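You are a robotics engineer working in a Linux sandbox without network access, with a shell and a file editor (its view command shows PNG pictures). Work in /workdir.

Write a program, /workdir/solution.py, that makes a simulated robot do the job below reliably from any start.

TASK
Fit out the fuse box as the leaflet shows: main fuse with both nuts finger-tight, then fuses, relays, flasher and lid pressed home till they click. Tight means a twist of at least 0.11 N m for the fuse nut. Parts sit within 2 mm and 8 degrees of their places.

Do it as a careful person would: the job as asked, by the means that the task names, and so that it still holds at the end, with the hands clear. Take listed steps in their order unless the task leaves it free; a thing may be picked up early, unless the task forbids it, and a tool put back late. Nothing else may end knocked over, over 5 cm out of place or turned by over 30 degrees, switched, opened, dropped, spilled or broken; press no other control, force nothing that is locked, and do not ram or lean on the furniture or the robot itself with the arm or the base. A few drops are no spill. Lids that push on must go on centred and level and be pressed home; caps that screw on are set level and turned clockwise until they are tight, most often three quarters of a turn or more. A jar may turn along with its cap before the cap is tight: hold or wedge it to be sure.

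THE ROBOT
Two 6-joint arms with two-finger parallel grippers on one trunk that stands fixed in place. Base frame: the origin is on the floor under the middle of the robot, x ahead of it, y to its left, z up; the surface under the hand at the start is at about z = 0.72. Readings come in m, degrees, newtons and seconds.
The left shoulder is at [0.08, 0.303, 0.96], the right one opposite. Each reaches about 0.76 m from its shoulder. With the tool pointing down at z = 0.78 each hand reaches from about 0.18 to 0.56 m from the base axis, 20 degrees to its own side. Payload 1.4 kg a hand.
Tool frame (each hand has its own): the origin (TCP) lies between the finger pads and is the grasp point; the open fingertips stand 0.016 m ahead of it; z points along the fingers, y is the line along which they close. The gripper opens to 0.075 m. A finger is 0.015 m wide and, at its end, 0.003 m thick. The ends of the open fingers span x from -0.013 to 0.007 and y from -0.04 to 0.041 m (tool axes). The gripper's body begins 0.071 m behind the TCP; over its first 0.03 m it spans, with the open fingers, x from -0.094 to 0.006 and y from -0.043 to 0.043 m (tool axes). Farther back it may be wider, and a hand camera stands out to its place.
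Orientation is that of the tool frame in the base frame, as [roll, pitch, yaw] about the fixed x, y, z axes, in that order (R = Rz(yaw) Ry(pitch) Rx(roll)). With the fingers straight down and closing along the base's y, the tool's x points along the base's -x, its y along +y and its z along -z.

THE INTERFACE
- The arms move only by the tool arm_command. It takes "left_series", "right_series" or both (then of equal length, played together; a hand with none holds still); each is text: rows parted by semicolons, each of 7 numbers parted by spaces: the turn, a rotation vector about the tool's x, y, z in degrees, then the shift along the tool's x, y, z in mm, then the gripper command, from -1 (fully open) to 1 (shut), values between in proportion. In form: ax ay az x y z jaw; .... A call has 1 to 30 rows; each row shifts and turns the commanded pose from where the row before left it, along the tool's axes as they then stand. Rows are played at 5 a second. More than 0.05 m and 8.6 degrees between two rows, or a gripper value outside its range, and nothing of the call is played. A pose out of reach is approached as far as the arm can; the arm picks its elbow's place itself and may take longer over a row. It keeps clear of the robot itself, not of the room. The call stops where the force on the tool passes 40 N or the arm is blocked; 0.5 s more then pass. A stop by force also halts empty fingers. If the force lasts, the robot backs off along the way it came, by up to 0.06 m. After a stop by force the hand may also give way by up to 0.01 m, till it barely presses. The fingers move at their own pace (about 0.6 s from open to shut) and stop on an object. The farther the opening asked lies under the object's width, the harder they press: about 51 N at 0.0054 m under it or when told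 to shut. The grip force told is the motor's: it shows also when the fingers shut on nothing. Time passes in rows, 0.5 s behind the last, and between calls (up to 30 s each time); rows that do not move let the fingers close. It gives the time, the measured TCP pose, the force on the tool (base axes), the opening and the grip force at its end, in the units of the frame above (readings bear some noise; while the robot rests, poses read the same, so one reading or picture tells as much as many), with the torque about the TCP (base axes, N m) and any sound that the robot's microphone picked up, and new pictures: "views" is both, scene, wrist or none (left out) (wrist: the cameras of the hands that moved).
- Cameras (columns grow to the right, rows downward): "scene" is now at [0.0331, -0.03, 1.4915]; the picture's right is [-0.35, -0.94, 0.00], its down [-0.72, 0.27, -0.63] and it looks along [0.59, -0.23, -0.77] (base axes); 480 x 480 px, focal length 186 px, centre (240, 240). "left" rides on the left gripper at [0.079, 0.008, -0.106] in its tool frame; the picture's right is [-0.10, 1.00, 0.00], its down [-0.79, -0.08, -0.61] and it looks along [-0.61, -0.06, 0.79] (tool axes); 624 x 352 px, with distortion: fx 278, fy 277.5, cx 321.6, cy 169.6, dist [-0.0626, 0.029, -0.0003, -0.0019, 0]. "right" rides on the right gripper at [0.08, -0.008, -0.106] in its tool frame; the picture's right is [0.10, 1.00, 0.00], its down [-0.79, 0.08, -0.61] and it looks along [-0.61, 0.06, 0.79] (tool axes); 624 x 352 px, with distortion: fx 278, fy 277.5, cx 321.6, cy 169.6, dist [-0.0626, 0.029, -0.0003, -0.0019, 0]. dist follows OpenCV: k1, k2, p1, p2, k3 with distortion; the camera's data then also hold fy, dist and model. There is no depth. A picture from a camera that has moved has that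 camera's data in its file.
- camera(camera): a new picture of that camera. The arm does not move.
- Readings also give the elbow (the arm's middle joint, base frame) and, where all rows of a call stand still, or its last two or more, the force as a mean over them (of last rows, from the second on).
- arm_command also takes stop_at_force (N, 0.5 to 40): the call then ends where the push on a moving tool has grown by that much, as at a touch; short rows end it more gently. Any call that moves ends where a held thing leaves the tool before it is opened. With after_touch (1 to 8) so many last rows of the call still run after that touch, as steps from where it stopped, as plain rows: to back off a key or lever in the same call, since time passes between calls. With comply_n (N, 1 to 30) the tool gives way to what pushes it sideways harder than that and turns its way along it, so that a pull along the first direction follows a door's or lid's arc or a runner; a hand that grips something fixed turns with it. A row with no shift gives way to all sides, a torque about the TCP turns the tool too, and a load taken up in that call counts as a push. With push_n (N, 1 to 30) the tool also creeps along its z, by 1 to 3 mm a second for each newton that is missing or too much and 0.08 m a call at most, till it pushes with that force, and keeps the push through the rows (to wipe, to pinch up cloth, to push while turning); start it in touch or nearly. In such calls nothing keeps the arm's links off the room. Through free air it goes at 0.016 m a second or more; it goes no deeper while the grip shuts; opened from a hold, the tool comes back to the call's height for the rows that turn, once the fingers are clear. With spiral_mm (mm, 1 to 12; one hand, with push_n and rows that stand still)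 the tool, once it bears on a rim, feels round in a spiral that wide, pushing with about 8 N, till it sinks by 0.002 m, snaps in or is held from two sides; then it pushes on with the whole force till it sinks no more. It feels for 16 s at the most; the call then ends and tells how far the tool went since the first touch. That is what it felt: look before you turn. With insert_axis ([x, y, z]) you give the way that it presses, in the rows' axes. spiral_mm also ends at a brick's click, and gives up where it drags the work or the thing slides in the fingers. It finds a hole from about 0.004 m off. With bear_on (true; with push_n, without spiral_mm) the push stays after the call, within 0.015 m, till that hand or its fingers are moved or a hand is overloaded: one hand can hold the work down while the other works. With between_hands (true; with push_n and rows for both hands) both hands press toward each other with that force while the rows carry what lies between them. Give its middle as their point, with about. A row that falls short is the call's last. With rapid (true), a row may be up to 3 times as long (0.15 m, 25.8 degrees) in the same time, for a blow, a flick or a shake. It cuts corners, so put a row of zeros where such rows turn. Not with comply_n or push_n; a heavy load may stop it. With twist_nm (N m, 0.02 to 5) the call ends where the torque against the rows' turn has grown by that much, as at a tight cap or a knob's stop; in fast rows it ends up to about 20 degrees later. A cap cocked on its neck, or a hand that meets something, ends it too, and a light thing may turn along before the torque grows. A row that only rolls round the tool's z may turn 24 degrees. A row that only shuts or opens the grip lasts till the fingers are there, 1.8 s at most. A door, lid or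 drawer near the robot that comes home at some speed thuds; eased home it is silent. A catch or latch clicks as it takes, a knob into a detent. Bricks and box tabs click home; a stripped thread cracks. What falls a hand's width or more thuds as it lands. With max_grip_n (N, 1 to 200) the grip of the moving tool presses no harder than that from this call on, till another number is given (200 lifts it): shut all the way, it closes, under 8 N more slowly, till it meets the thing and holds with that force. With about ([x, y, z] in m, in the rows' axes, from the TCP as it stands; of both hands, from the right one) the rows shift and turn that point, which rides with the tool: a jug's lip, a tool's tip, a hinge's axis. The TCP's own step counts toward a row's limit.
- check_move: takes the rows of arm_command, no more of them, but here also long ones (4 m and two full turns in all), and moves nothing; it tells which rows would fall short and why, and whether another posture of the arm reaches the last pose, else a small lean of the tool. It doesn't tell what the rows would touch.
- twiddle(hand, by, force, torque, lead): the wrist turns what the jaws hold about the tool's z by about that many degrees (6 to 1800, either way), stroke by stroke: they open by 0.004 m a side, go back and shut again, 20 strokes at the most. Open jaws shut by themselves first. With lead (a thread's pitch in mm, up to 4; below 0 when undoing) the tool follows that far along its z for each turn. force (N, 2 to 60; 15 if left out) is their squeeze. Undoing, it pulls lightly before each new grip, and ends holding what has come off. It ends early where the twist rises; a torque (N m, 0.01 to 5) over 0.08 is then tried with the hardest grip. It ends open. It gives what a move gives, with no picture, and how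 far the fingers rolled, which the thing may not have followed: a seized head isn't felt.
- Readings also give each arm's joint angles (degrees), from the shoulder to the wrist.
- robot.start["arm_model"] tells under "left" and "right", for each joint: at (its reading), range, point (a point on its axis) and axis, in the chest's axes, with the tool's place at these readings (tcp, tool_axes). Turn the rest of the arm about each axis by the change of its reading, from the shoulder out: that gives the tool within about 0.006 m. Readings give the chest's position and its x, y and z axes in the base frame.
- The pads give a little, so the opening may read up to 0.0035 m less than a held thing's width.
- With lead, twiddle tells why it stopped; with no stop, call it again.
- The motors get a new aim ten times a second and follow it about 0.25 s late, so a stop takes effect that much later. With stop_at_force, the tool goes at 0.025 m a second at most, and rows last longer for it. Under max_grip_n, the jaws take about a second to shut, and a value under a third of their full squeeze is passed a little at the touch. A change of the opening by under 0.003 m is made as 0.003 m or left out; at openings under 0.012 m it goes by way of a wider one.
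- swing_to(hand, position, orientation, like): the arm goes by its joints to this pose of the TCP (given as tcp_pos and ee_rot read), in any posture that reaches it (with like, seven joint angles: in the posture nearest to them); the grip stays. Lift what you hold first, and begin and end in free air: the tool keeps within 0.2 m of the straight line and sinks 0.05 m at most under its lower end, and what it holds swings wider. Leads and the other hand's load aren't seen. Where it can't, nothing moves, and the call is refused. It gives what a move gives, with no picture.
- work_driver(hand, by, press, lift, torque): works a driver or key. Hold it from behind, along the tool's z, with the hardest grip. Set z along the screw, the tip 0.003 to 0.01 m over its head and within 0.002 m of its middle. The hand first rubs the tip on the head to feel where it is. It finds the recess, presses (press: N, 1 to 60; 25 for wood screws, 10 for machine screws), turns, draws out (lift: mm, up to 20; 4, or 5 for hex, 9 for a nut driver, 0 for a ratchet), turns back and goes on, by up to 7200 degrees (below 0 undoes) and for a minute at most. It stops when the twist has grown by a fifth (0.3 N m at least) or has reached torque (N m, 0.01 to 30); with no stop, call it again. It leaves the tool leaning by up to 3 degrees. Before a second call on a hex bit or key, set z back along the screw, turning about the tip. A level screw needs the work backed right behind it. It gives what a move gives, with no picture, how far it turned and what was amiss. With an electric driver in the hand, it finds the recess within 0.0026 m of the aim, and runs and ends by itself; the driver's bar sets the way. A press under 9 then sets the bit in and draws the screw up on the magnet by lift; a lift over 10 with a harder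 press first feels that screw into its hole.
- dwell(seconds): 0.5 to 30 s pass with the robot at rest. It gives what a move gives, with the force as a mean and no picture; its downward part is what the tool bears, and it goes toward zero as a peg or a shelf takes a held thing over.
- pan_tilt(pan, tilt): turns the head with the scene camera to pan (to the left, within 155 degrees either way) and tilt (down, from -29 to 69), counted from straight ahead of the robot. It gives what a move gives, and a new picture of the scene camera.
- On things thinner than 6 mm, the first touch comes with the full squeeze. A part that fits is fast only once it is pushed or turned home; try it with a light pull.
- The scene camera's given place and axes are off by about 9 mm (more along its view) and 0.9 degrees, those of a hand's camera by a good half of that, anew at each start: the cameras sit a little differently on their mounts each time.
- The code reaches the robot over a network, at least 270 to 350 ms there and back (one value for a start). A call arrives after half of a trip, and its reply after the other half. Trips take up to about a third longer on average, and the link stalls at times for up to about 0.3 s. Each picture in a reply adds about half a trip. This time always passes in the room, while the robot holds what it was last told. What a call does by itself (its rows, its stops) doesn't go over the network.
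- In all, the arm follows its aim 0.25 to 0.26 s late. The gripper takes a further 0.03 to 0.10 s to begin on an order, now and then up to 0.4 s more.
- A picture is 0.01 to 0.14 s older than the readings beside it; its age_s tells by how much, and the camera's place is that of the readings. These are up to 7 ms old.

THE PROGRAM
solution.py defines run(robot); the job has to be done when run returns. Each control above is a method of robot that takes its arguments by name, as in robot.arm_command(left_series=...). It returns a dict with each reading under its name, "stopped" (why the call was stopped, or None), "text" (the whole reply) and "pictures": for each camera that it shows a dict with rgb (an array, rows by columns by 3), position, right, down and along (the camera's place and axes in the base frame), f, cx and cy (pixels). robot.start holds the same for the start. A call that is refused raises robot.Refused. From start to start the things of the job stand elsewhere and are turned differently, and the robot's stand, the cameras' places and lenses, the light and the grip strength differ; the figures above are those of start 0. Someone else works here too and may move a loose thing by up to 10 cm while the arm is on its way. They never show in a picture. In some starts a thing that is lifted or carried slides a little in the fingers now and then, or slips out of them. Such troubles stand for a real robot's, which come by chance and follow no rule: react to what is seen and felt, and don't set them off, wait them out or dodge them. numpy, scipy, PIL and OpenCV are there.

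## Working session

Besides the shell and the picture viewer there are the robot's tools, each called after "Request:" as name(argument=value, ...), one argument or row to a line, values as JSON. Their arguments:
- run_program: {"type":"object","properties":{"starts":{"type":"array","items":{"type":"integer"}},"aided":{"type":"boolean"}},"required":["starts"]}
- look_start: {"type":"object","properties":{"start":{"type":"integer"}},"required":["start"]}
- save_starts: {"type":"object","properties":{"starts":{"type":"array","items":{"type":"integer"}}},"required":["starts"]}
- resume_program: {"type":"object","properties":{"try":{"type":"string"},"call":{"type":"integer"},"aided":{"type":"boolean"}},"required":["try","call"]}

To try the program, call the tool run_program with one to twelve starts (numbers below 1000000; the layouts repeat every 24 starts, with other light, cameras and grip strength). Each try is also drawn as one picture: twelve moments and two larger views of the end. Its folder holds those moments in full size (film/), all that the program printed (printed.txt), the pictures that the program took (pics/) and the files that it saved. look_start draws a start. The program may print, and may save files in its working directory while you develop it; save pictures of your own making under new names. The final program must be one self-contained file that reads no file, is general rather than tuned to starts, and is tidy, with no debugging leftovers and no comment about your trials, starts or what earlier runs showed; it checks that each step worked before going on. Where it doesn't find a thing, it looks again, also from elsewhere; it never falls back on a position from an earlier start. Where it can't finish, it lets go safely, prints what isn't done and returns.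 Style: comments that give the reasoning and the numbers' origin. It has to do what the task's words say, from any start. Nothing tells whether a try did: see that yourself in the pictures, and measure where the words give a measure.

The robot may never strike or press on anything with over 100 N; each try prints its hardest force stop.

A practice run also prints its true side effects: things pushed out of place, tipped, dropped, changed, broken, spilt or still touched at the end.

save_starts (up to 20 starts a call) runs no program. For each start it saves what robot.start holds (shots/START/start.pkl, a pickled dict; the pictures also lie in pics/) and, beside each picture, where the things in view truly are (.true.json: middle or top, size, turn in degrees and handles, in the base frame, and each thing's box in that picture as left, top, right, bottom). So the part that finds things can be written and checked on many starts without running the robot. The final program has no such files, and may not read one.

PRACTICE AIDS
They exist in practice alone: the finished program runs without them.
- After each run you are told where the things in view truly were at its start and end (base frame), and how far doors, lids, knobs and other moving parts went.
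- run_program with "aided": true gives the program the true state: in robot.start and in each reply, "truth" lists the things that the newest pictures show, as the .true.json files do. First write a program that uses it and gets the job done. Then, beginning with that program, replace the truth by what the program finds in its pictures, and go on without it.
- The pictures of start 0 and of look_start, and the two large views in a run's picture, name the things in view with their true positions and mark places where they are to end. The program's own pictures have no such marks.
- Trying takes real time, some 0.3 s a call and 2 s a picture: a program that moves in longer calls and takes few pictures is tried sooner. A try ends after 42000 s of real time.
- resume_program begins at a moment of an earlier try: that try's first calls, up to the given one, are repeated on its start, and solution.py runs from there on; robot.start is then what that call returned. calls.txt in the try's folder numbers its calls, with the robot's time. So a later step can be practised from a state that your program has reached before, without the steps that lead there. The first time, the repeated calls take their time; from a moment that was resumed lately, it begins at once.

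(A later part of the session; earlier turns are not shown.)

```bash
cd /workdir; cat src/s4v_vision.py src/s5_room.py
```

```text
# ---------------------------------------------------------------- finding things in pictures
# Colours are told as logarithms against the bench's own colour, which cancels the light and the
# camera's cast: red over green, green over blue, brightness.

PALETTE = {"red": [(0.94, -0.02, -0.4), (0.6, -0.07, -0.1)], "pink": [(0.37, -0.32, 0.25)],
           "blue": [(-0.67, -0.62, -0.15), (-0.46, -0.63, -0.25), (-0.33, -0.45, 0.1)], "green": [(-0.77, 0.35, -0.25), (-0.5, 0.18, 0.0)],
           "yellow": [(0.08, 0.99, 0.0), (0.04, 0.62, 0.1)], "warm": [(0.12, 0.2, 0.1), (0.3, 0.25, -0.1), (0.1, 0.35, -0.2)],
           "neutral": [(-0.02, -0.08, -1.3), (-0.07, -0.17, -0.8), (-0.07, -0.17, -0.3), (-0.07, -0.16, 0.2)],
           "bench": [(0.0, 0.0, 0.1), (0.0, 0.0, -0.45)], "flange": [(-0.31, -0.27, -0.6)]}
BRIGHTNESS_WEIGHT = 0.12        # shadows change brightness eight times as much as they change hue
PRINTED = ("relay", "flasher", "cartridge")        # parts whose pose is read from their print
LETTERING = 0.06                # a cartridge's lettering darkens the middle of its head by more than this


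def classify(view, bench, flanges):
    """For each colour, a map from 1 (surely not) to 255 (surely so); 128 where nothing is seen.
    The masks tell where the bench and the box's flanges should be.  The light changes from place to place."""
    logs = np.log(cv2.GaussianBlur(view.rgb, (0, 0), 0.6).astype(np.float32) + 8)
    known = bench if bench.sum() > 500 else view.free > 0
    logs -= np.median(logs[known][::7], 0)
    blue = logs[..., 2] - logs[..., 0]        # the clear lid tints what lies behind it
    blue -= np.percentile(blue[known][::7], 30)
    plain = (bench & (np.ptp(logs, axis=2) < 0.2))[::8, ::8, None].astype(np.float32)
    light = cv2.GaussianBlur(logs[::8, ::8] * plain, (0, 0), 6) / (cv2.GaussianBlur(plain, (0, 0), 6)[..., None] + 0.05)
    logs -= cv2.resize(light, logs.shape[1::-1])
    planes = logs[..., 0] - logs[..., 1], logs[..., 1] - logs[..., 2], logs.mean(2)
    distances = np.sqrt([np.min([(planes[0] - a) ** 2 + (planes[1] - b) ** 2 + (BRIGHTNESS_WEIGHT * (planes[2] - c)) ** 2
                                 for a, b, c in samples], 0) for samples in PALETTE.values()])
    distances[-1] += ~flanges
    best, second = np.partition(distances, 1, axis=0)[:2]
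    maps = {"dark": -5 * (planes[2] + 0.3), "shade": planes[2] / 2, "haze": 20 * (blue - 0.07)}
    for name, own in zip(list(PALETTE)[:-2], distances):
        rival = np.where(own == best, second, best)
        maps[name] = 2.5 * (rival - own) / (rival + own)
    maps["black"] = np.minimum(maps["dark"], maps["neutral"])
    view.colours = {name: (128.5 + np.clip(values, -1, 1) * view.free * 127).astype(np.uint8) for name, values in maps.items()}


def evidence(views, points, colour):
    """For a grid of points, how surely they have a colour (-1 to 1); near and steep views count most."""
    total, weights = 0.0, 1.0
    for view in views:
        rays = (points - view.centre).astype(np.float32)
        uv = view.pixels(rays @ view.T[:3, :3].astype(np.float32))
        weight = view.sample(uv, view.free) * (rays @ view.T[:3, 2] > 0) * rays[..., 2] ** 2 / (rays ** 2).sum(-1) ** 2.5
        total, weights = total + weight * view.colour(uv, colour), weights + weight
    return (total / weights).astype(np.float32)


def coverage(shape, T, views):
    """For each of the shape's colours and the poses T: its area in the pictures, and how much of that
    has the colour and has not."""
    sums = np.zeros((3, len(shape.skin), len(T)))
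    ends = np.array([shape.solids[0].corners.min(0), shape.solids[0].corners.max(0)], np.float32)
    for view in views:
        M = (inv(view.T) @ T).astype(np.float32)
        towards = -np.einsum("nij,ni->nj", M[:, :3, :3], M[:, :3, 3])
        towards /= np.linalg.norm(towards, axis=1, keepdims=True)
        for k, (colour, (points, normals)) in enumerate(shape.skin.items()):
            area = (towards @ normals.T).clip(0)
            some = area.any(0)
            points, normals, area = points[some], normals[some], area[:, some]
            if k > 0:        # pins may lie behind the body
                reach = (ends[:, None, None] - points) / (towards[:, None] + 1e-9)
                area *= reach.min(0).max(-1).clip(0) > reach.max(0).min(-1)
            if len(points):
                match = area * view.colour(view.pixels(points @ M[:, :3, :3].transpose(0, 2, 1) + M[:, None, :3, 3]), colour)
                if k == 0 and shape.shiny:        # metal is grey where it mirrors the ceiling, but not where it mirrors the bench
                    up, n = T[:, 2, :3].astype(np.float32), normals / np.linalg.norm(normals, axis=1, keepdims=True)
                    rising = 2 * (towards @ n.T) * (up @ n.T) > (towards * up).sum(1, keepdims=True)
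                    area, match = area * rising, np.where(rising, match, -0.5 * match.clip(0))
                sums[:, k] += area.sum(1), match.clip(0).sum(1), -match.clip(None, 0).sum(1)
    return sums


def agreement(shape, T, views):
    _, right, wrong = coverage(shape, T, views)
    return (right - wrong).sum(0)


def overlap(shape, T, views):
    """How well a pose accounts for a patch of colour, from 0 to 1: the colour fills it and ends at it,
    and the pins are where they should be.  What is unseen counts half against it."""
    size = 1 + min(0.5, 10 * MM / np.ptp(np.vstack([points for points, _ in shape.skin.values()]), axis=0).max())
    area, right, wrong = coverage(shape, np.array([T, T @ np.diag([size, size, size, 1])]), views) + 1e-9
    filled = (2 * right / (area + right + wrong))[:, 0]
    own, wider = right.sum(0)
    beyond = np.clip((wider * size ** 2 - own) / (own * (size ** 2 - 1)), 0, 1)
    pins = 0.6 if shape.solids[0].colour == "neutral" else 0.2        # much else is grey
    return filled[0] * (1 - pins * max(0, 1 - filled[-1] / 0.4)) * (1 - beyond)


def evolve(score, T, spread, rounds=5, count=100):
    """Random search for the pose that scores best, from the poses T, along the base's axes."""
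    random = np.random.default_rng(0)
    values = score(T)
    for k in range(rounds):
        best = np.argsort(-values)[:6]
        d = random.normal(size=(count, 6)) * spread * 0.62 ** k
        parents = T[best[np.arange(count) % len(best)]]
        children = poses(parents[:, :3, 3] + d[:, :3], Rotation.from_rotvec(d[:, 3:]).as_matrix() @ parents[:, :3, :3])
        T, values = np.concatenate([T[best], children]), np.r_[values[best], score(children)]
    return T[values.argmax()]


def visible_edges(shape, T, view, covers):
    """The shape's edge points that the view shows, their directions, and weights: an outline is
    seen more surely than a crease."""
    points, directions, one, two = shape.edges
    eye = apply(inv(T), view.centre)
    front = [((eye - points) * n).sum(1) > 0 for n in (one, two)]
    weights = np.where(front[0] != front[1], 1.0, 0.4 * (front[0] & ((one * two).sum(1) < 0.7)))
    keep = np.flatnonzero(weights)
    for solid, S in [(solid, T) for solid in shape.solids] + list(covers):
        keep = keep[~solid.hides(apply(inv(S) @ T, points[keep]), apply(inv(S), view.centre))]
    if len(keep):
        keep = keep[view.sample(view.project(apply(T, points[keep]))[None], view.free)[0] > 0]
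    return points[keep], directions[keep], weights[keep]


def edge_profiles(view, T, points, directions, offsets):
    """The pictures' contrast across the edges, at the given offsets in pixels."""
    uv = view.project(apply(T, points))
    along = view.project(apply(T, points + 0.1 * MM * directions)) - uv
    along /= np.linalg.norm(along, axis=1, keepdims=True) + 1e-12
    across = along[:, ::-1] * (1, -1)
    line = uv[:, None] + across[:, None] * offsets[:, None]
    step = sum(np.sqrt(view.sample(line + (k * along + 0.6 * side * across)[:, None]) + 4) * side for k in (-1, 0, 1) for side in (-1, 1))
    return uv, across, np.linalg.norm(step, axis=2) / 3


def fit_edges(shape, T, views, spread, axes=np.eye(3), covers=(), reach=3.0):
    """Draws a pose onto the edges in the pictures.  `spread` tells how far it may be off, along and
    about `axes`.  Returns the pose and the mean contrast along the edges."""
    F = pose(T[:3, 3], axes)
    offsets = np.arange(-2.5 * reach, 2.5 * reach + 0.1, 0.5)

    def place(x):
        return F @ pose(x[:3] * spread[:3], rot(x[3:] * spread[3:])) @ inv(F) @ T

    x, contrast = np.zeros(6), 0.0
    for widths in (reach * np.array([1, 1, 0.7, 0.7]), np.array([1.4, 1.4, 1.0, 1.0, 1.0])):
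        here, rows = place(x), []
        for view in views:
            points, directions, weights = visible_edges(shape, here, view, covers)
            if len(points):
                uv, across, profiles = edge_profiles(view, here, points, directions, offsets)
                J = [((view.project(apply(place(x + 0.01 * e), points)) - uv) * across).sum(1) * 100 for e in np.eye(6)]
                rows.append(np.c_[np.transpose(J), weights, profiles])
        if not rows:
            return T, 0.0
        J, weights, profiles = np.hsplit(np.vstack(rows), [6, 7])
        start, weights = x.copy(), weights[:, 0]
        for width in np.repeat(widths, 2):
            gap = offsets - (J @ (x - start))[:, None]
            pull = profiles ** 3 * np.exp(-0.5 * (gap / width) ** 2)
            strength = np.cbrt(pull.max(1))
            w = weights * np.minimum(strength / (np.median(strength) + 1e-9), 1) ** 2 / width ** 2
            error = (pull * gap).sum(1) / (pull.sum(1) + 1e-12)
            x += np.linalg.solve(J.T * w @ J + np.eye(6), J.T @ (w * error) - x)
        contrast = np.average(np.minimum(strength, 1.5), weights=weights)
    return place(x), contrast


def face_print(kind, T, views, sign=1):
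    """The print on a part's head (or foot) as a picture of 0.5 mm cells: how much lighter than their
    surroundings the cells are, and how much darker.  None if no view shows that face well."""
    steps = np.arange(-40, 41) * 0.5 * MM
    face = apply(T, grid(steps, steps, sign * kind.half[2]))
    best = 0, None
    for view in views:
        ray = view.centre - face[40, 40]
        slant = sign * unit(ray) @ T[:3, 2]
        shown = view.sample(view.project(apply(T, grid(*np.outer(kind.half[:2], (-0.6, 0, 0.6)), sign * kind.half[2]))), view.free).min()
        if slant > 0.3 and shown > 0.9 and ray @ view.T[:3, 2] < 0:
            best = max(best, (slant / np.linalg.norm(ray), view), key=lambda item: item[0])
    if best[0] < 2.0:        # coarser than some 2 mm a pixel
        return None
    grey = np.log(cv2.GaussianBlur(best[1].sample(best[1].project(face)).max(-1), (0, 0), 1.0) + 8)
    return [cv2.morphologyEx(grey, operation, np.ones((15, 15))) for operation in (cv2.MORPH_TOPHAT, cv2.MORPH_BLACKHAT)]


def read_print(kind, T, views):
    """Turns a pose to suit the print: a relay's white bar marks its front, the line on the flasher
    runs across its pins, and only its lettering tells a cartridge's head from its foot."""
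    head = face_print(kind, T, views) if kind.name in PRINTED else None
    x, y, _ = np.moveaxis(grid(*[np.arange(-35, 36) * 0.5] * 2), -1, 0)

    def match(image, mask):
        return cv2.matchTemplate(image, (mask / np.abs(mask).sum()).astype(np.float32), cv2.TM_CCORR).max()

    if kind.name == "cartridge":
        ends = [None if end is None else match(end[1], (np.abs(x) < 2) & (np.abs(y) < 4)) for end in (head, face_print(kind, T, views, -1))]
        log('print', kind.colour, *['-' if e is None else '%.3f' % e for e in ends])  #DBG
        head, foot = (LETTERING if end is None else end for end in ends)
        return T @ turn(x=np.pi * (foot > head))
    if head is None:
        return T
    if kind.name == "relay":
        bar = (np.abs(y) < 8) * (1.0 * (np.abs(x + 11) < 1.7) - (np.abs(x + 5.5) < 1.7))
        log('print', kind.colour, np.array([match(head[0], np.rot90(bar, k)) for k in range(4)]))  #DBG
        return T @ turn(z=np.pi / 2 * np.argmax([match(head[0], np.rot90(bar, k)) for k in range(4)]))
    angles = np.arange(-90, 90, 1.5) * DEG
    lines = [np.exp(-(x * np.cos(a) + y * np.sin(a)) ** 2 / 1.5) * (x * x + y * y < 81) for a in angles]
    log('print flasher', angles[np.argmax([match(head[1], line) for line in lines])] / DEG, max([match(head[1], line) for line in lines]))  #DBG
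    return T @ turn(z=angles[np.argmax([match(head[1], line) for line in lines])])


# ---------------------------------------------------------------- moving about the bench

PLATE = brick((-100, -520, 820), (150, 520, 905), None)      # the part of the robot that carries the arms


def bounds(body, T):
    """A body at the pose T as an obstacle: the pose of its middle and its half size."""
    low, high = body.corners.min(0), body.corners.max(0)
    return T @ pose((low + high) / 2), (high - low) / 2


def clearances(T, points, radii, solids):
    """For each of the poses T, the least room between the points that ride on it and the solids."""
    room = np.full(len(T), 0.05, np.float32)
    world = points @ T[:, :3, :3].transpose(0, 2, 1).astype(np.float32) + T[:, None, :3, 3].astype(np.float32)
    low, high = world.min((0, 1)) - 0.1, world.max((0, 1)) + 0.1
    for S, half in solids:
        extent = np.abs(S[:3, :3]) @ half
        if (S[:3, 3] + extent < low).any() or (S[:3, 3] - extent > high).any():
            continue
        outside = np.abs((world - S[:3, 3].astype(np.float32)) @ S[:3, :3].astype(np.float32)) - half.astype(np.float32)
        inside = np.minimum(np.maximum(np.maximum(outside[..., 0], outside[..., 1]), outside[..., 2]), 0)
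        np.maximum(outside, 0, out=outside)
        room = np.minimum(room, (np.sqrt(np.einsum("npd,npd->np", outside, outside)) + inside - radii).min(1))
    return room


class Room:
    """What is known of the bench, and the moves that keep clear of it."""

    def __init__(self, robot):
        self.robot = robot
        self.hands = [Hand(robot, "left"), Hand(robot, "right")]
        self.bench = 0.72           # as the task gives it, until the pictures tell it better
        self.box = self.leaflet = None
        self.parts = parts_list()

    def nearest_first(self, point):
        return sorted(self.hands, key=lambda hand: np.linalg.norm(hand.shoulder - point))

    def other(self, hand):
        return self.hands[hand is self.hands[0]]

    def solids(self, without=()):
        if self.leaflet is None:        # until the bench is known, keep high and in front
            bodies = [(brick((235, -400, -30), (500, 600, 300), None), self.box), (brick((-600, -900, -30), (600, 900, 35), None), self.box)]
        else:                           # another leaflet stands left of ours
            bodies = [(body, self.box) for body in [CASE, FLANGES, BLOCK, NEIGHBOUR] + BOLTS + POSTS]
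            bodies += [(LEAFLET, self.leaflet), (LEAFLET, self.leaflet @ shift(0.0, 0.74))]
        held = [hand.load for hand in self.hands]
        bodies += [(body, part.T) for part in self.parts if part.T is not None and part not in [*without, *held] for body in part.kind.shape.solids]
        return [bounds(body, T) for body, T in bodies + [(PLATE, np.eye(4))]]

    def room(self, hand, T, opening=None, without=(), floor=True):
        """Clearance of the gripper, and of what it holds, at each of the poses T."""
        points, radii = gripper_points(round(hand.opening if opening is None else opening, 3))
        if hand.load is not None and hand.load not in without:
            skin = apply(hand.grip, hand.load.kind.shape.edges[0, ::3]).astype(np.float32)
            points, radii = np.vstack([points, skin]), np.r_[radii, np.zeros(len(skin), np.float32)]
        T = np.reshape(T, (-1, 4, 4))
        room = clearances(T, points, radii, self.solids(without))
        if floor:
            room = np.minimum(room, (T[:, 2, :3] @ points.T + T[:, 2, 3:] - radii).min(1) - self.bench)
        return room

    def first_clear(self, hand, T, cost, needed, elbow=BENT, **options):
        """The postures for the poses T that are in reach and clear of things, cheapest first."""
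        q = hand.postures(T, elbow)
        fine = np.flatnonzero(~np.isnan(q[:, 0]))
        fine = fine[np.argsort(cost(q)[fine])]
        for first in range(0, len(fine), 16):
            some = fine[first:first + 16]
            yield from q[some[self.room(hand, T[some], **options) > needed]]

    def route(self, hand, goal, start=None):
        """A joint path to the posture `goal` that keeps 20 mm from everything where it can."""
        start = hand.q if start is None else start
        ends = hand.tool([start, goal])
        needed = min(20 * MM, self.room(hand, ends).min()) - 2 * MM
        best = None
        for rise in (0.0, 0.03, 0.06, 0.1, 0.15):
            stops = [start]
            for T in ends:
                up = max(0.0, ends[:, 2, 3].min() + rise - T[2, 3])
                for inward in (0.0, 0.4, 1.0):       # a stretched arm can rise only by drawing in
                    q = hand.postures(pose(up * (UP - inward * unit((T[:3, 3] - hand.shoulder) * (1, 1, 0)))) @ T, STRETCHED, DEG)
                    if up > 0 and not np.isnan(q[0]):
                        stops.append(q)
                        break
            path = [q for a, b in zip(stops, stops[1:] + [goal]) for q in hand.arc(b, a)]
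            halves = [(a + b) / 2 for a, b in zip([start] + path, path)]
            room = self.room(hand, hand.tool(path + halves)).min()
            if best is None or room > best[0]:
                best = room, path
            if room > needed:
                break
        if best[0] < min(needed, 4 * MM):
            raise Trouble("no clear way for the %s arm" % hand.side)
        return best[1]

    def travel(self, hand, goal, alone=True):
        if alone:
            self.park(self.other(hand))
        hand.follow(self.route(hand, goal))

    def park(self, hand):
        """Out to the side, where the hand is in the way of neither the other one nor the head."""
        side = np.sign(hand.shoulder[1])
        goal = hand.solve(pose((0.26, side * 0.42, self.bench + 0.23), attitudes(side * 30 * DEG)))
        if np.abs(goal - hand.q).max() > 4 * DEG:
            hand.follow(hand.arc(goal) if self.box is None else self.route(hand, goal))

    def view_poses(self, hand, target, distance, lean, roll, side=0.0, off=20 * DEG):
        """Tool poses that show `target` from `distance`, `off` away from the fingers' direction."""
        R = attitudes(heading(target - hand.shoulder), lean, roll, side)
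        sight = R @ [-np.sin(off), 0, np.cos(off)]
        return poses(target - sight * distance[:, None] - R @ hand.eye[:3, 3], R), sight

    def view_posture(self, hand, target, near, needed=25 * MM, way=-UP):
        """A posture that shows `target` from about the distance `near`, looking along `way`; or None."""
        distance, lean, roll, side = combinations(near * np.array([1, 1.15, 1.3, 1.5, 1.8]), np.arange(-30, 56, 5) * DEG,
                                                  np.arange(-90, 91, 30) * DEG, np.array([-15, 0, 15]) * DEG)
        T, sight = self.view_poses(hand, target, distance, lean, roll, side)
        cost = np.log(distance / np.clip(sight @ way, 0.05, 1) ** 2) + 0.05 * np.abs(roll) + 0.2 * np.abs(side)
        return next(self.first_clear(hand, T, lambda q: cost + 0.1 * np.abs(q[:, 5] - hand.q[5]), needed), None)

    def look(self, hand):
        hand.play([hand.command], views="wrist")       # the arm creeps on for a moment after a move
        return hand.view(hand.reply["pictures"][hand.side])

    def picture(self, hand, posture):
        """A view from a posture.  If the arm stops short, the view is as good for being known."""
        try:
            self.travel(hand, posture)
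        except Trouble as trouble:
            log('picture:', trouble, hand.reply['text'][-300:])  #DBG
        return self.look(hand)

    def pictures(self, targets, near):
        """Views of points, each given with the way to look along it.  One hand does its share first."""
        views = []
        for hand in sorted(self.hands, key=lambda hand: abs(hand.tool()[1, 3])):
            own = [(point, way) for point, way in targets if self.nearest_first(point)[0] is hand]
            while own:
                point, way = own.pop(int(np.argmin([np.linalg.norm(point - hand.tool()[:3, 3]) for point, _ in own])))
                posture = self.view_posture(hand, point, near, way=way)
                if posture is not None:
                    views.append(self.picture(hand, posture))
        return views

    # -- finding the box, and calibrating the arms on it

    def scene(self, pan=0.0, tilt=55.0):
        view = View(self.robot.pan_tilt(pan=pan, tilt=tilt)["pictures"]["scene"])
        keep_view(view)  #DBG
        return view

    def sight(self, hand, view):
        """Measures the box's marks in a picture, for the calibration."""
        seen = sight_box(view, self.box, loose=True) if len(hand.sightings) > 3 else None
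        if seen is None:
            seen = sight_box(view, search_marks(view, self.box), loose=True)
        if seen is not None:
            view.rgb = view.free = None
            hand.sightings.append(view)
        return seen

    def find_box(self):
        for pan in (0.0, -20.0, 20.0):
            for box in box_candidates(self.scene(pan), self.bench):
                self.box = box
                hand = self.nearest_first(box[:3, 3])[0]
                posture = self.view_posture(hand, box[:3, 3], 0.28, 48 * MM)
                seen = None if posture is None else self.sight(hand, self.picture(hand, posture))
                if seen is not None:
                    self.box = calibrate([hand], box, self.bench)
                    return
                self.park(hand)
        raise Trouble("the fuse box was not found")

    def study_box(self, hand, count=12):
        """Looks at the box from postures that differ as much as the arm allows."""
        target = self.box[:3, 3]
        distance, lean, roll, side = combinations([0.21, 0.26, 0.31], np.arange(-30, 46, 7.5) * DEG,
                                                  np.arange(-100, 101, 25) * DEG, np.arange(-30, 31, 15) * DEG)
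        T, sight = self.view_poses(hand, target, distance, lean, roll, side)
        steep = sight[:, 2] < -0.6
        if not hand.sightings:
            self.sight(hand, self.picture(hand, self.view_posture(hand, target, 0.28, 48 * MM)))
            self.box = calibrate([hand], self.box, self.bench)
        options = np.array(list(self.first_clear(hand, T[steep], lambda q: q[:, 0], 45 * MM)))
        weights = np.array([1, 1, 1, 1, 1, 0.5])
        chosen = [hand.q]
        while len(chosen) < count:
            chosen.append(options[np.linalg.norm((options[:, None] - chosen) * weights, axis=2).min(1).argmax()])
        chosen = chosen[1:]
        while chosen:
            posture = chosen.pop(int(np.argmin([np.linalg.norm(q - hand.q) for q in chosen])))
            if self.sight(hand, self.picture(hand, posture)) is not None and len(hand.sightings) in (2, 4, 7):
                calibrate([hand], self.box, self.bench)
        self.box = calibrate(self.hands, self.box, self.bench)
```

```bash
cd /workdir; cat src/s6_find.py src/s7_plan.py
```

```text
# ---------------------------------------------------------------- finding the parts

# Large parts first, so that their pins do not pass for small ones; those that look alike compete.
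SEARCH_ORDER = (("lid",), ("main", "relay", "flasher"), ("cartridge",), ("blade",), ("nut",))


def local_peaks(values, radius, least):
    """The rows and columns of the local maxima, highest first."""
    top = cv2.dilate(values, np.ones((2 * radius + 1,) * 2))
    places = np.argwhere((values == top) & (values > least))
    return places[np.argsort(-values[tuple(places.T)])]


def is_black(T, views):
    """Whether the top of a relay-sized thing is black (0.6 of the bench's brightness or less) or grey (0.9 or more)."""
    top = T[:3, 3] + grid(*[np.arange(-8, 9, 2) * MM] * 2, 12 * MM)
    return bool(np.median([view.colour(view.project(top), "shade") for view in views]) < -0.14)


class Finder(Room):
    def fingers(self):
        return [(Solid(corners / MM, None), hand.tool()) for hand in self.hands for corners in finger_solids(hand.opening)]

    def paint(self, view, wanted=None):
        """Works out the colours of a picture.  Known things that share a part's colour count as unseen."""
        def clear_of(T, *bodies):
            return view.outside([apply(T, fill(cuboid(body.corners.min(0), body.corners.max(0)), 0.05)) for body in bodies], 1)

        lid = self.parts[-1]
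        view.free = view.free * clear_of(np.eye(4), PLATE)
        if self.leaflet is not None:
            view.free = view.free * clear_of(self.leaflet, LEAFLET)
        case, block = clear_of(self.box, CASE, *BOLTS, *POSTS), clear_of(self.box, BLOCK)
        bench = 1 - clear_of(self.box, brick((-280, -500, -29), (190, 300, -28), None))
        classify(view, bench * view.free * case * block > 0, clear_of(self.box, FLANGES) == 0)
        haze = 1 if lid.T is None or lid is wanted else clear_of(lid.T, lid.kind.shape.solids[1])
        for colour, seen in ("dark", case * block), ("neutral", case * haze), ("black", case), ("warm", block):
            view.colours[colour][seen == 0] = 128

    def level(self, points):
        """Height of whatever lies under the points, loose things aside."""
        flat, height = apply(inv(self.box), points)[..., :2], np.full(np.shape(points)[:-1], self.bench)
        for body in FLANGES, CASE, BLOCK:
            low, high = body.corners.min(0), body.corners.max(0)
            height[((flat > low[:2]) & (flat < high[:2])).all(-1)] = self.box[2, 3] + high[2]
        return height

    def unhidden(self, view, point, without=()):
        """A mask of the pixels in which no known thing stands between the camera and `point`."""
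        bodies = []
        for S, half in self.solids([self.parts[-1], *without]):        # the lid is clear
            here, eye = apply(inv(S), [point, view.centre])
            k = (np.abs(here) - half).argmax()        # the face that parts the body from the point
            if 0 < abs(here[k]) - half[k] < 0.08 and eye[k] * np.sign(here[k]) < half[k] and half.max() < 0.15:
                bodies.append(apply(S, fill(cuboid(-half, half), 0.05)))
        return view.outside(bodies, 1)

    def showing(self, views, point, size, count=3):
        """The views that show a thing of this size at `point` best: whole, near and steep."""
        spots, ranked, clear = cuboid((-size, -size, 0), (size, size, size / 2))[None], [], []
        for view in views:
            ray, share = view.centre - point, view.sample(view.project(point + 1.3 * spots), view.free).mean()
            if ray @ view.T[:3, 2] < 0 and share > 0.6:
                ranked.append((ray @ ray / ray[2] / share ** 4, view))
        for rank, view in sorted(ranked, key=lambda item: item[0])[:2 * count]:
            mask = self.unhidden(view, point)
            share = view.sample(view.project(point + 0.6 * spots), mask).mean()
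            if share > 0.3:
                clear.append((rank / share ** 4, view, mask))
        clear.sort(key=lambda item: item[0])
        return [view.masked(mask) for rank, view, mask in clear[:count] if rank < 2.5 * clear[0][0]]

    def find_leaflet(self, views):
        """The leaflet's foot is a long white strip."""
        for view in views:
            self.paint(view)
        cell = 2 * MM
        xs, ys = np.arange(0.1, 0.34, cell), np.arange(-0.4, 0.5, cell)
        paper = evidence(views, apply(self.box, grid(xs, ys, -BOX_HEIGHT)), "neutral")

        def draw(yaw):
            x, y, _ = np.moveaxis(apply(turn(z=-yaw), grid(np.arange(-30, 31) * cell, np.arange(-125, 126) * cell)), -1, 0)
            return np.where((x > 0) & (np.abs(y) < 0.21), 1, -1).astype(np.float32) * (np.abs(x) < 0.016) * (np.abs(y) < 0.245)

        _, yaw, row, column = best_matches(paper, draw, np.arange(-10, 10.1, 0.5) * DEG)[0]
        self.leaflet = self.box @ shift(xs[row], ys[column], -BOX_HEIGHT) @ turn(z=yaw) @ LEAFLET_LEAN

    def fit_resting(self, kind, up, point, views):
        """The pose near `point` at which a part that lies with `up` upward best explains the views."""
        score = functools.partial(agreement, kind.shape, views=views)
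        x, y, yaw = combinations(point[0] + np.array([-3, 3]) * MM, point[1] + np.array([-3, 3]) * MM, np.arange(0, 360, 15) * DEG)
        T = kind.resting(up, x, y, yaw, self.level(point))
        if kind.name == "flasher":        # it may have rolled
            T = np.concatenate([T @ turn(z=roll * DEG) for roll in (0, 45, 90, 135)])
        T = evolve(score, T, np.array([2, 2, 0, 0, 0, 8]) * U6)
        around = self.level(point + cuboid((-1, -1, 0), (1, 1, 0)) * kind.shape.high.max() * 1.3) - self.bench
        if kind.name != "lid" and ((around > 1 * MM) & (around < 20 * MM)).any():        # it may lean on a flange, or stand in a slot of the block
            return self.sharpen(kind, evolve(score, T[None], np.array([1.5, 1.5, 3, 10, 10, 5]) * U6, 7), views, [2, 2, 2, 8, 8, 8])
        return self.sharpen(kind, T, views, [2, 2, 0.1, 0.1, 0.1, 8])

    def sharpen(self, kind, T, views, spread):
        """Draws the pose onto the edges; returns how well it then fits, and the pose."""
        sharp, _ = fit_edges(kind.shape, T, views, spread * U6, reach=6 if kind.name == "lid" else 3)
        before, after = overlap(kind.shape, T, views), overlap(kind.shape, sharp, views)
        return (after, sharp) if after > before - 0.12 else (before, T)

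    def candidates(self, kind, views, ground, any_face):
        """Scores, poses and views of the likeliest parts of a kind that lie on the points `ground`."""
        points = ground + (0, 0, kind.resting(kind.ups[0], 0, 0, 0.0, 0)[2, 3] + 1 * MM)
        plane = evidence(views, points, kind.colour)
        if kind.name == "lid":        # its dark handle lies in the middle of a haze
            plane = np.minimum(plane, 3 * cv2.blur(evidence(views, points, "haze"), (45, 45)))
        width = np.prod(kind.half) ** (1 / 3) / np.linalg.norm(points[1, 0] - points[0, 0])
        blobs = cv2.GaussianBlur(plane.clip(0), (0, 0), 0.6 * width) - cv2.GaussianBlur(plane.clip(0), (0, 0), 1.5 * width)
        peaks = [point for point in points[tuple(local_peaks(blobs, int(1.5 * width), 0.08).T)] if point[0] > 0.18 and not self.occupied(point)]
        options = []
        for point in peaks[:9 if kind.colour in ("neutral", "dark") else 5]:
            seen = self.showing(views, point, kind.half.max())
            if seen:
                fits = [self.fit_resting(kind, kind.ups[0], point, seen)]
                if 0.2 < fits[0][0] < 0.6 and kind.colour not in ("neutral", "dark") or any_face:
                    fits += [(score - 0.1, T) for up in kind.ups[1:] for score, T in [self.fit_resting(kind, up, point, seen)]]
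                options.append((*max(fits, key=lambda fit: fit[0]), seen))
        return [option for option in options if self.possible(kind, option[1])]

    def possible(self, kind, T):
        """Whether a part can lie there: on the bench, which begins at x = 0.17.  Black things may pass
        for the lid's handle, but then the lid would be inside a fixture."""
        points = apply(shift(z=6 * MM) @ T, kind.shape.edges[0]).astype(np.float32)
        return T[0, 3] > 0.18 and (kind.name != "lid" or clearances(np.eye(4)[None], points, 0 * points[:, 0], self.solids(self.parts))[0] > -5 * MM)

    def occupied(self, point):
        bodies = [bounds(body, part.T) for part in self.parts if part.T is not None for body in part.kind.shape.solids]
        return any(np.all(np.abs(apply(inv(S), point)) < half + 3 * MM) for S, half in bodies + [bounds(post, self.box) for post in POSTS])

    def detect(self, views, least, any_face=False):
        """Places those parts that are missing and that the views show with a score over `least`."""
        for view in views:
            self.paint(view)
        ground = apply(self.box, grid(np.arange(-0.32, 0.32, 2 * MM), np.arange(-0.6, 0.52, 2 * MM)))
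        ground[..., 2] = self.level(ground)
        for names in SEARCH_ORDER:
            missing = [part for part in self.parts if part.T is None and part.kind.name in names]
            options = [(*option, kind) for kind in dict.fromkeys(part.kind for part in missing) for option in self.candidates(kind, views, ground, any_face)]
            for score, T, seen, kind in sorted(options, key=lambda option: -option[0]):
                part = next((part for part in missing if part.T is None and part.kind is kind and part.black in (None, is_black(T, seen))), None)
                if score > 0.15: log('cand', kind.colour, kind.name, '%.2f' % score, apply(inv(self.box), T[:3, 3]) / MM, part is not None and not self.occupied(T[:3, 3]))  #DBG
                if part is not None and score > least and not self.occupied(T[:3, 3]):
                    part.T, part.score = read_print(kind, T, views), score
            if missing and "lid" in names:
                for view in views:
                    self.paint(view)

    def survey(self, step=0.0):
        """Views of the whole bench around the box; `step` shifts them."""
        places = [(x, y) for x in (-0.22, -0.11, 0.0, 0.1, 0.19) for y in (0.27, 0.1, -0.07, -0.24, -0.41)] + [(-0.08, 0.44), (0.1, 0.44)]
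        return self.pictures([(apply(self.box, (x - step / 2, y + step, -BOX_HEIGHT)), -UP) for x, y in places], 0.26)

    def close_looks(self, parts):
        """Near views of parts; of those with print on their head, from both ends."""
        return self.pictures([(part.T[:3, 3], unit(-UP + side * part.T[:3, 2] * (1, 1, 0))) for part in parts
                              if part.kind.name != "lid" for side in ((0.8, -0.8) if part.kind.name in PRINTED else (0,))], 0.17)

    def confirm(self, views, any_face):
        """Takes near views of all that might be a missing part, and places those that hold up."""
        for _ in range(2):
            missing = [part for part in self.parts if part.T is None]
            self.detect(views, 0.15, any_face)
            guessed = [part for part in missing if part.T is not None]
            if guessed:
                views += self.close_looks(guessed)
                for part in guessed:
                    part.T = None
                self.detect(views, 0.33, any_face)
            if not guessed or all(part.T is not None for part in missing):
                break

    def search(self, wanted, near=None):
        """Finds the wanted parts: first around the point `near`, then all over the bench."""
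        if near is not None:
            spots = near * (1, 1, 0) + self.bench * UP + np.array([(-0.05, 0, 0), (0.05, 0.04, 0), (0.05, -0.04, 0)])
            self.confirm(self.pictures([(spot, -UP) for spot in spots], 0.24), True)
        for step in (0.0, 0.08, -0.05):
            if any(part.T is None for part in wanted):
                views = self.survey(step)
                if self.leaflet is None:
                    self.find_leaflet(views)
                self.confirm(views, near is not None or step != 0)
        for part in wanted: log('FOUND', part.name, *(() if part.T is None else ('%.2f' % part.score, part.T[:3, 3], part.T[2, :3])))  #DBG

    def locate(self, part, view, read=True):
        """Corrects a lying part's pose by a near view; returns how well it is seen there."""
        self.paint(view, part)
        view = view.masked(self.unhidden(view, part.T[:3, 3], [part]))
        T = evolve(functools.partial(agreement, part.kind.shape, views=[view]), part.T[None], np.array([2.5, 2.5, 0, 0, 0, 6]) * U6)
        score, T = self.sharpen(part.kind, T, [view], [2, 2, 0.5, 0.5, 0.5, 8])
        log('locate', part.name, '%.2f' % score, (T - part.T)[:3, 3] / MM, rotvec(T[:3, :3] @ part.T[:3, :3].T) / DEG); shot(view, [(part.kind.shape, T)], 'loc %.2f' % score)  #DBG
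        if score > 0.25:
            part.T = read_print(part.kind, T, [view]) if read else T
        return score

    def in_hand(self, hand, views, spread):
        """Corrects the pose of the held part; `spread` is along and about the tool's axes (mm, degrees)."""
        kind, tool = hand.load.kind, hand.tool()
        T, contrast = fit_edges(kind.shape, tool @ hand.grip, views, spread * U6, tool[:3, :3], self.fingers(), 4)
        T = read_print(kind, T, views) if kind.name == "flasher" else T
        log('in hand', '%.2f' % contrast, (inv(tool) @ T - hand.grip)[:3, 3] / MM, rotvec((inv(tool) @ T @ inv(hand.grip))[:3, :3]) / DEG); [shot(v, [(kind.shape, T)], 'hand') for v in views]  #DBG
        hand.grip = inv(tool) @ T

    def box_in(self, view):
        """The box's pose as a picture has it."""
        covers = [(part.kind, part.T) for part in self.parts if part.fitted]
        if view.hand.load is not None:
            covers.append((view.hand.load.kind, view.tool @ view.hand.grip))
        box = sight_box(view, self.box, [apply(inv(self.box) @ T, body.corners) for kind, T in covers
                                         for body in kind.shape.solids[:1 if kind.name == "lid" else None]])     # the lid is clear
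        if box is None: log('no box')  #DBG
        return self.box if box is None else box


# ---------------------------------------------------------------- planning
# Most parts lie on their side, and no one grip both lifts them and fits them.  So one hand picks the
# part with its head sticking out, and the other takes it by the head.  A part that lies badly for
# this is first moved to a better place.

RELEASE = 5 * MM        # the fingers open by this much to let go of a fitted part
THREAD = 7.5 * MM       # a nut that rests on its stud is this far above its seat: six turns of an M8 thread
PITCH = 1.25 * MM
NUT_OPENING = 19 * MM   # 2 mm a side beyond its corners
NUT_LIFT = 10 * MM      # the fingers turn back this much higher


def backed(T, distance):
    """Tool poses drawn back, half upward and half along the fingers."""
    way = UP - T[..., :3, 2]
    return poses(T[..., :3, 3] + distance * way / np.linalg.norm(way, axis=-1, keepdims=True), T[..., :3, :3])


def strain(hand, q):
    """A cost for postures near the joints' limits or with a straight elbow; NaN when out of reach."""
    margin = np.minimum(q - hand.limits[:, 0], hand.limits[:, 1] - q).min(-1)
    return np.clip(1 - margin / (20 * DEG), 0, None) + 2 * np.clip(1 - (q[..., 2] - STRETCHED) / (35 * DEG), 0, None)


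def gripper_gap(A, a, B, b):
    """The room between two grippers at the poses A and B with the openings a and b, fingertips aside."""
    (ours, our_radii), (theirs, their_radii) = gripper_points(round(a, 3)), gripper_points(round(b, 3))
    ours, our_radii = apply(inv(B) @ A, ours[our_radii > 0]), our_radii[our_radii > 0]
    return min((cKDTree(theirs[their_radii == r]).query(ours, distance_upper_bound=0.15)[0] - our_radii).min() - r
               for r in np.unique(their_radii)[1:])


@functools.lru_cache(maxsize=1)
def meeting_places():
    """Random poses low over the bench between the arms, among which a handover is sought."""
    places = np.random.default_rng(0).uniform([0.26, -0.12, 0.79], [0.40, 0.12, 0.89], (20000, 3))
    return poses(places, Rotation.random(len(places), random_state=0).as_matrix())


class Planner(Finder):
    def seating(self, hand, part, G, width):
        """The best of the part's equal seats for a hand that holds it by G: cost, pose in the box frame."""
        seats = part.seat @ part.kind.turns
        lift = shift(z=THREAD * (part.kind.name == "nut"))      # a nut is gripped anew as it goes down
        T = self.box @ seats @ G
        cost = strain(hand, hand.postures(T, STRETCHED + 6 * DEG)) + strain(hand, hand.postures(shift(z=part.kind.entry + 0.012) @ T, STRETCHED))
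        cost += 0.3 * (1 + T[:, :3, 0] @ self.box[:3, 0])        # from the front the camera sees most marks
        for k in np.argsort(cost)[:(cost < 9).sum()]:
            if self.room(hand, lift @ T[k], width + RELEASE, [part])[0] > 0.5 * MM:
                return cost[k], seats[k]
        return np.inf, None

    def fitting_grips(self, part):
        """The hands and grips that can fit the part, best first."""
        options = [(self.seating(hand, part, grip.G, grip.width)[0] + abs(grip.lean) / (25 * DEG) + (grip.width > 20 * MM) * 0.5, hand, grip)
                   for hand in self.hands for grip in part.kind.top_grips]
        options.sort(key=lambda option: option[0])
        return [option for option in options if option[0] < min(options[0][0] + 2.0, np.inf)]

    def ways(self, part, up, fitting):
        """The hands and grips that can start the part to its seat when it lies with `up` upward."""
        if up[2] > 0.5:
            return fitting
        ways = []
        for grip in part.kind.side_grips(up) if up[2] > -0.5 and not part.kind.flat else ():
            for hand in self.hands:
                costs = (cost for cost, taker, top in fitting
                         if taker is not hand and gripper_gap(grip.G, grip.width + 0.012, top.G, top.width + 0.01) > 8 * MM)
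                ways += [(cost + abs(grip.lean) / (40 * DEG), hand, grip) for cost in itertools.islice(costs, 1)]
        return ways

    def grasp_cost(self, hand, part, T, grip, elbow=BENT):
        """Cost of closing the fingers at the pose T, and the opening to come with."""
        cost = strain(hand, hand.postures(T, elbow)) + 0 * strain(hand, hand.postures(backed(T, 0.035), STRETCHED))
        if cost < 9:
            way = np.array([backed(T, d) for d in (1.5 * MM, 8 * MM, 20 * MM, 35 * MM)])
            for k, spare in enumerate((16 * MM, 10 * MM, 6 * MM)):
                opening = min(grip.width + spare, FULL_OPENING)
                room = self.room(hand, way, opening, [part] if part.kind.name != "lid" else [], floor=False).min()
                if room > 0.5 * MM and self.room(hand, way[0], opening, [part])[0] > 0:
                    return cost + 0.5 * k + np.clip(1.5 - room / (2 * MM), 0, None), opening
        return np.inf, None

    def direct(self, part, fitting):
        """A hand, grip and opening with which the part can go from where it lies to its seat."""
        options = [(cost + extra, hand, grip, opening) for cost, hand, grip in self.ways(part, part.kind.up(part.T), fitting)
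                   for extra, opening in [self.grasp_cost(hand, part, part.T @ grip.G, grip)] if extra < 2.5]
        return min(options, key=lambda option: option[0])[1:] if options else None

    def fetches(self, part):
        """Hands, grips, twists and openings that can lift the part, best first.  Where no grip is in
        reach, the fingers come twisted against the part and turn it as they close."""
        up, options = part.kind.up(part.T), []
        for twists in ([0], [-12, 12], [-25, 25], [-38, 38]):
            for hand, grip, twist in itertools.product(self.hands, part.kind.any_grips(up), np.array(twists) * DEG):
                T = part.T @ pose(R=rot(up * twist)) @ grip.G
                extra, opening = self.grasp_cost(hand, part, T, grip, STRETCHED)
                if extra < 9:
                    cost = extra + abs(grip.lean) / (30 * DEG) + 3 * (1 - grip.depth / part.kind.deepest(up)) + 0.7 * abs(grip.G[2, 1])
                    options.append((cost + abs(twist) / (15 * DEG), hand, grip, twist, opening))
            if options:
                return sorted(options, key=lambda option: option[0])
        return []

    def free_places(self, part):
        """Places on the bench with room for the part and the fingers, and a cost for each."""
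        places = grid(np.arange(0.22, 0.56, 0.02), np.arange(-0.34, 0.35, 0.02), self.bench).reshape(-1, 3)
        radius = np.linalg.norm(part.kind.shape.corners[:, :2], axis=1).max() if part.kind.flat else part.kind.shape.high[2] * 2
        solids = self.solids([part])
        room = np.min([np.linalg.norm(np.clip(np.abs(apply(inv(S), places + (0, 0, 0.004))) - half, 0, None), axis=1) for S, half in solids], 0) - radius
        cost = np.clip(1 - room / 0.04, 0, None) * 2 + np.linalg.norm(places[:, :2] - (0.3, 0), axis=1) * 3
        keep = np.flatnonzero(room > (-0.03 if part.kind.name == "lid" else 0.008))
        keep = keep[np.argsort(cost[keep])[:70]]
        return places[keep], cost[keep]

    def staging(self, part, hand, G, fitting):
        """Where a hand that holds the part by G best lays it down: cost and pose.

        Best is a pose from which it can go to its seat.  A part that lies on a wrong face is laid
        on a better one if the grip allows.
        """
        kind, (places, crowded) = part.kind, self.free_places(part)
        k, yaw = combinations(np.arange(len(places)), np.arange(0, 360, 15) * DEG)
        now, options = kind.up(part.T), []
        for up in [now] + [np.cross(G[:3, 1], now).round(6) * sign for sign in (1, -1)]:
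            if G[:3, 2] @ up > -0.6 or kind.up(pose(R=np.array([up] * 3))) @ up < 0.99:
                continue
            P = kind.resting(up, places[k, 0], places[k, 1], yaw, self.bench)
            cost = crowded[k] + strain(hand, hand.postures(P @ G, STRETCHED + 8 * DEG)) + 2.0 * (up @ now < 0.9)
            P, cost = P[cost < 9], cost[cost < 9]
            stuck = 8.0 - 3 * (up[2] if kind.flat else -abs(up[2])) + 8 * np.linalg.norm(P[:, :2, 3] - (0.3, 0), axis=1)
            options += [(c, T, None) for c, T in zip(cost + stuck, P)]
            for way in self.ways(part, up, fitting)[:12]:
                total = cost + way[0] - fitting[0][0] + 2 * strain(way[1], way[1].postures(P @ way[2].G))
                options += [(total[i], P[i], way) for i in np.argsort(total)[:40] if total[i] < 20]
        options.sort(key=lambda option: option[0])
        for cost, P, way in options[:150]:
            if self.can_lay(part, hand, P, G) and (way is None or self.grasp_cost(way[1], part, P @ way[2].G, way[2])[0] < 1.5):
                return cost, P
        return np.inf, None

    def can_lay(self, part, hand, P, G):
        skin = part.kind.shape.edges[0].astype(np.float32)
        opening = np.ptp(part.kind.body.corners @ G[:3, 1]) + 0.012
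        return (clearances(P[None], skin, np.zeros(len(skin), np.float32), self.solids([part]))[0] > 8 * MM
                and self.room(hand, shift(z=1.5 * MM) @ P @ G, opening, [part])[0] > 0
                and self.room(hand, P @ G, opening, [part], floor=False)[0] > 5 * MM
                and not np.isnan(hand.postures(shift(z=0.03) @ P @ G, STRETCHED)[0]))

    def meeting(self, giver, taker, fitting):
        """A pose in the air for the part that `giver` holds, and the grip by which `taker` takes it."""
        A, best = inv(giver.grip), (np.inf, None, None)
        places = meeting_places()
        cost = strain(giver, giver.postures(places @ A)) + 3 * (places[:, 2, 3] - 0.79)
        places, cost = places[cost < 9], cost[cost < 9]
        for extra, hand, grip in fitting:
            if hand is taker and extra < best[0] and gripper_gap(A, giver.opening + 0.012, grip.G, grip.width + 0.01) > 6 * MM:
                away = grip.G @ shift(z=-0.05)
                total = extra + cost + strain(taker, taker.postures(places @ grip.G)) + 0.5 * strain(taker, taker.postures(places @ away, STRETCHED))
                for k in np.argsort(total)[:30]:
                    if total[k] < best[0] and min(self.room(giver, places[k] @ np.array([A, A @ shift(z=-0.05)])).min(),
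                                                  self.room(taker, places[k] @ np.array([grip.G, away]), 0.04).min()) > 0.02:
                        best = total[k], places[k], grip
        return best[1:]

    def stroke(self, hand, part, height):
        """The longest clockwise stroke of a nut at `height` above its seat: tool poses 5 degrees apart.

        The main fuse's body stands 12 mm from the stud, so that a finger can pass it only above its top.
        The open fingers need room only where they come down and where they let go.
        """
        turns = poses((0, 0, height), Rotation.from_rotvec(np.outer(np.arange(0, -540, -5) * DEG, Z)).as_matrix())
        best = 0, None
        for lean, depth in itertools.product((0, 10, -10, 20, -20, 30, 40), (5.5 * MM, 4 * MM)):
            T = self.box @ part.seat @ turns @ Grip(part.kind, Z, Y, lean * DEG, depth).G
            fine = ~np.isnan(hand.postures(T, STRETCHED + 6 * DEG)[:, 0] + hand.postures(shift(z=NUT_LIFT) @ T, STRETCHED)[:, 0])
            ends = fine.copy()
            if fine.any():
                ends[fine], fine[fine] = [self.room(hand, T[fine], opening, [part]) > 0.3 * MM for opening in (NUT_OPENING, 13 * MM)]
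            for a, b in np.flatnonzero(np.diff(np.r_[0, fine, 0])).reshape(-1, 2):
                free = a + np.flatnonzero(ends[a:b])
                if len(free):
                    span = min(free[-1] - free[0], 50)
                    value = ((span + 3) // 12 * 12 + 0.2 * span) * (1 - abs(lean) / 150) * (depth / (5.5 * MM)) ** 0.7
                    if value > best[0]:        # each grip turns the nut to the nearest flat: only whole sixths of a turn count
                        length = min(span, (span + 3) // 12 * 12) or span
                        first = free[np.abs(free - (free[0] + free[-1] - length) / 2).argmin()]
                        best = value, T[first:free[np.abs(free - first - length).argmin()] + 1]
        return best[1]
```

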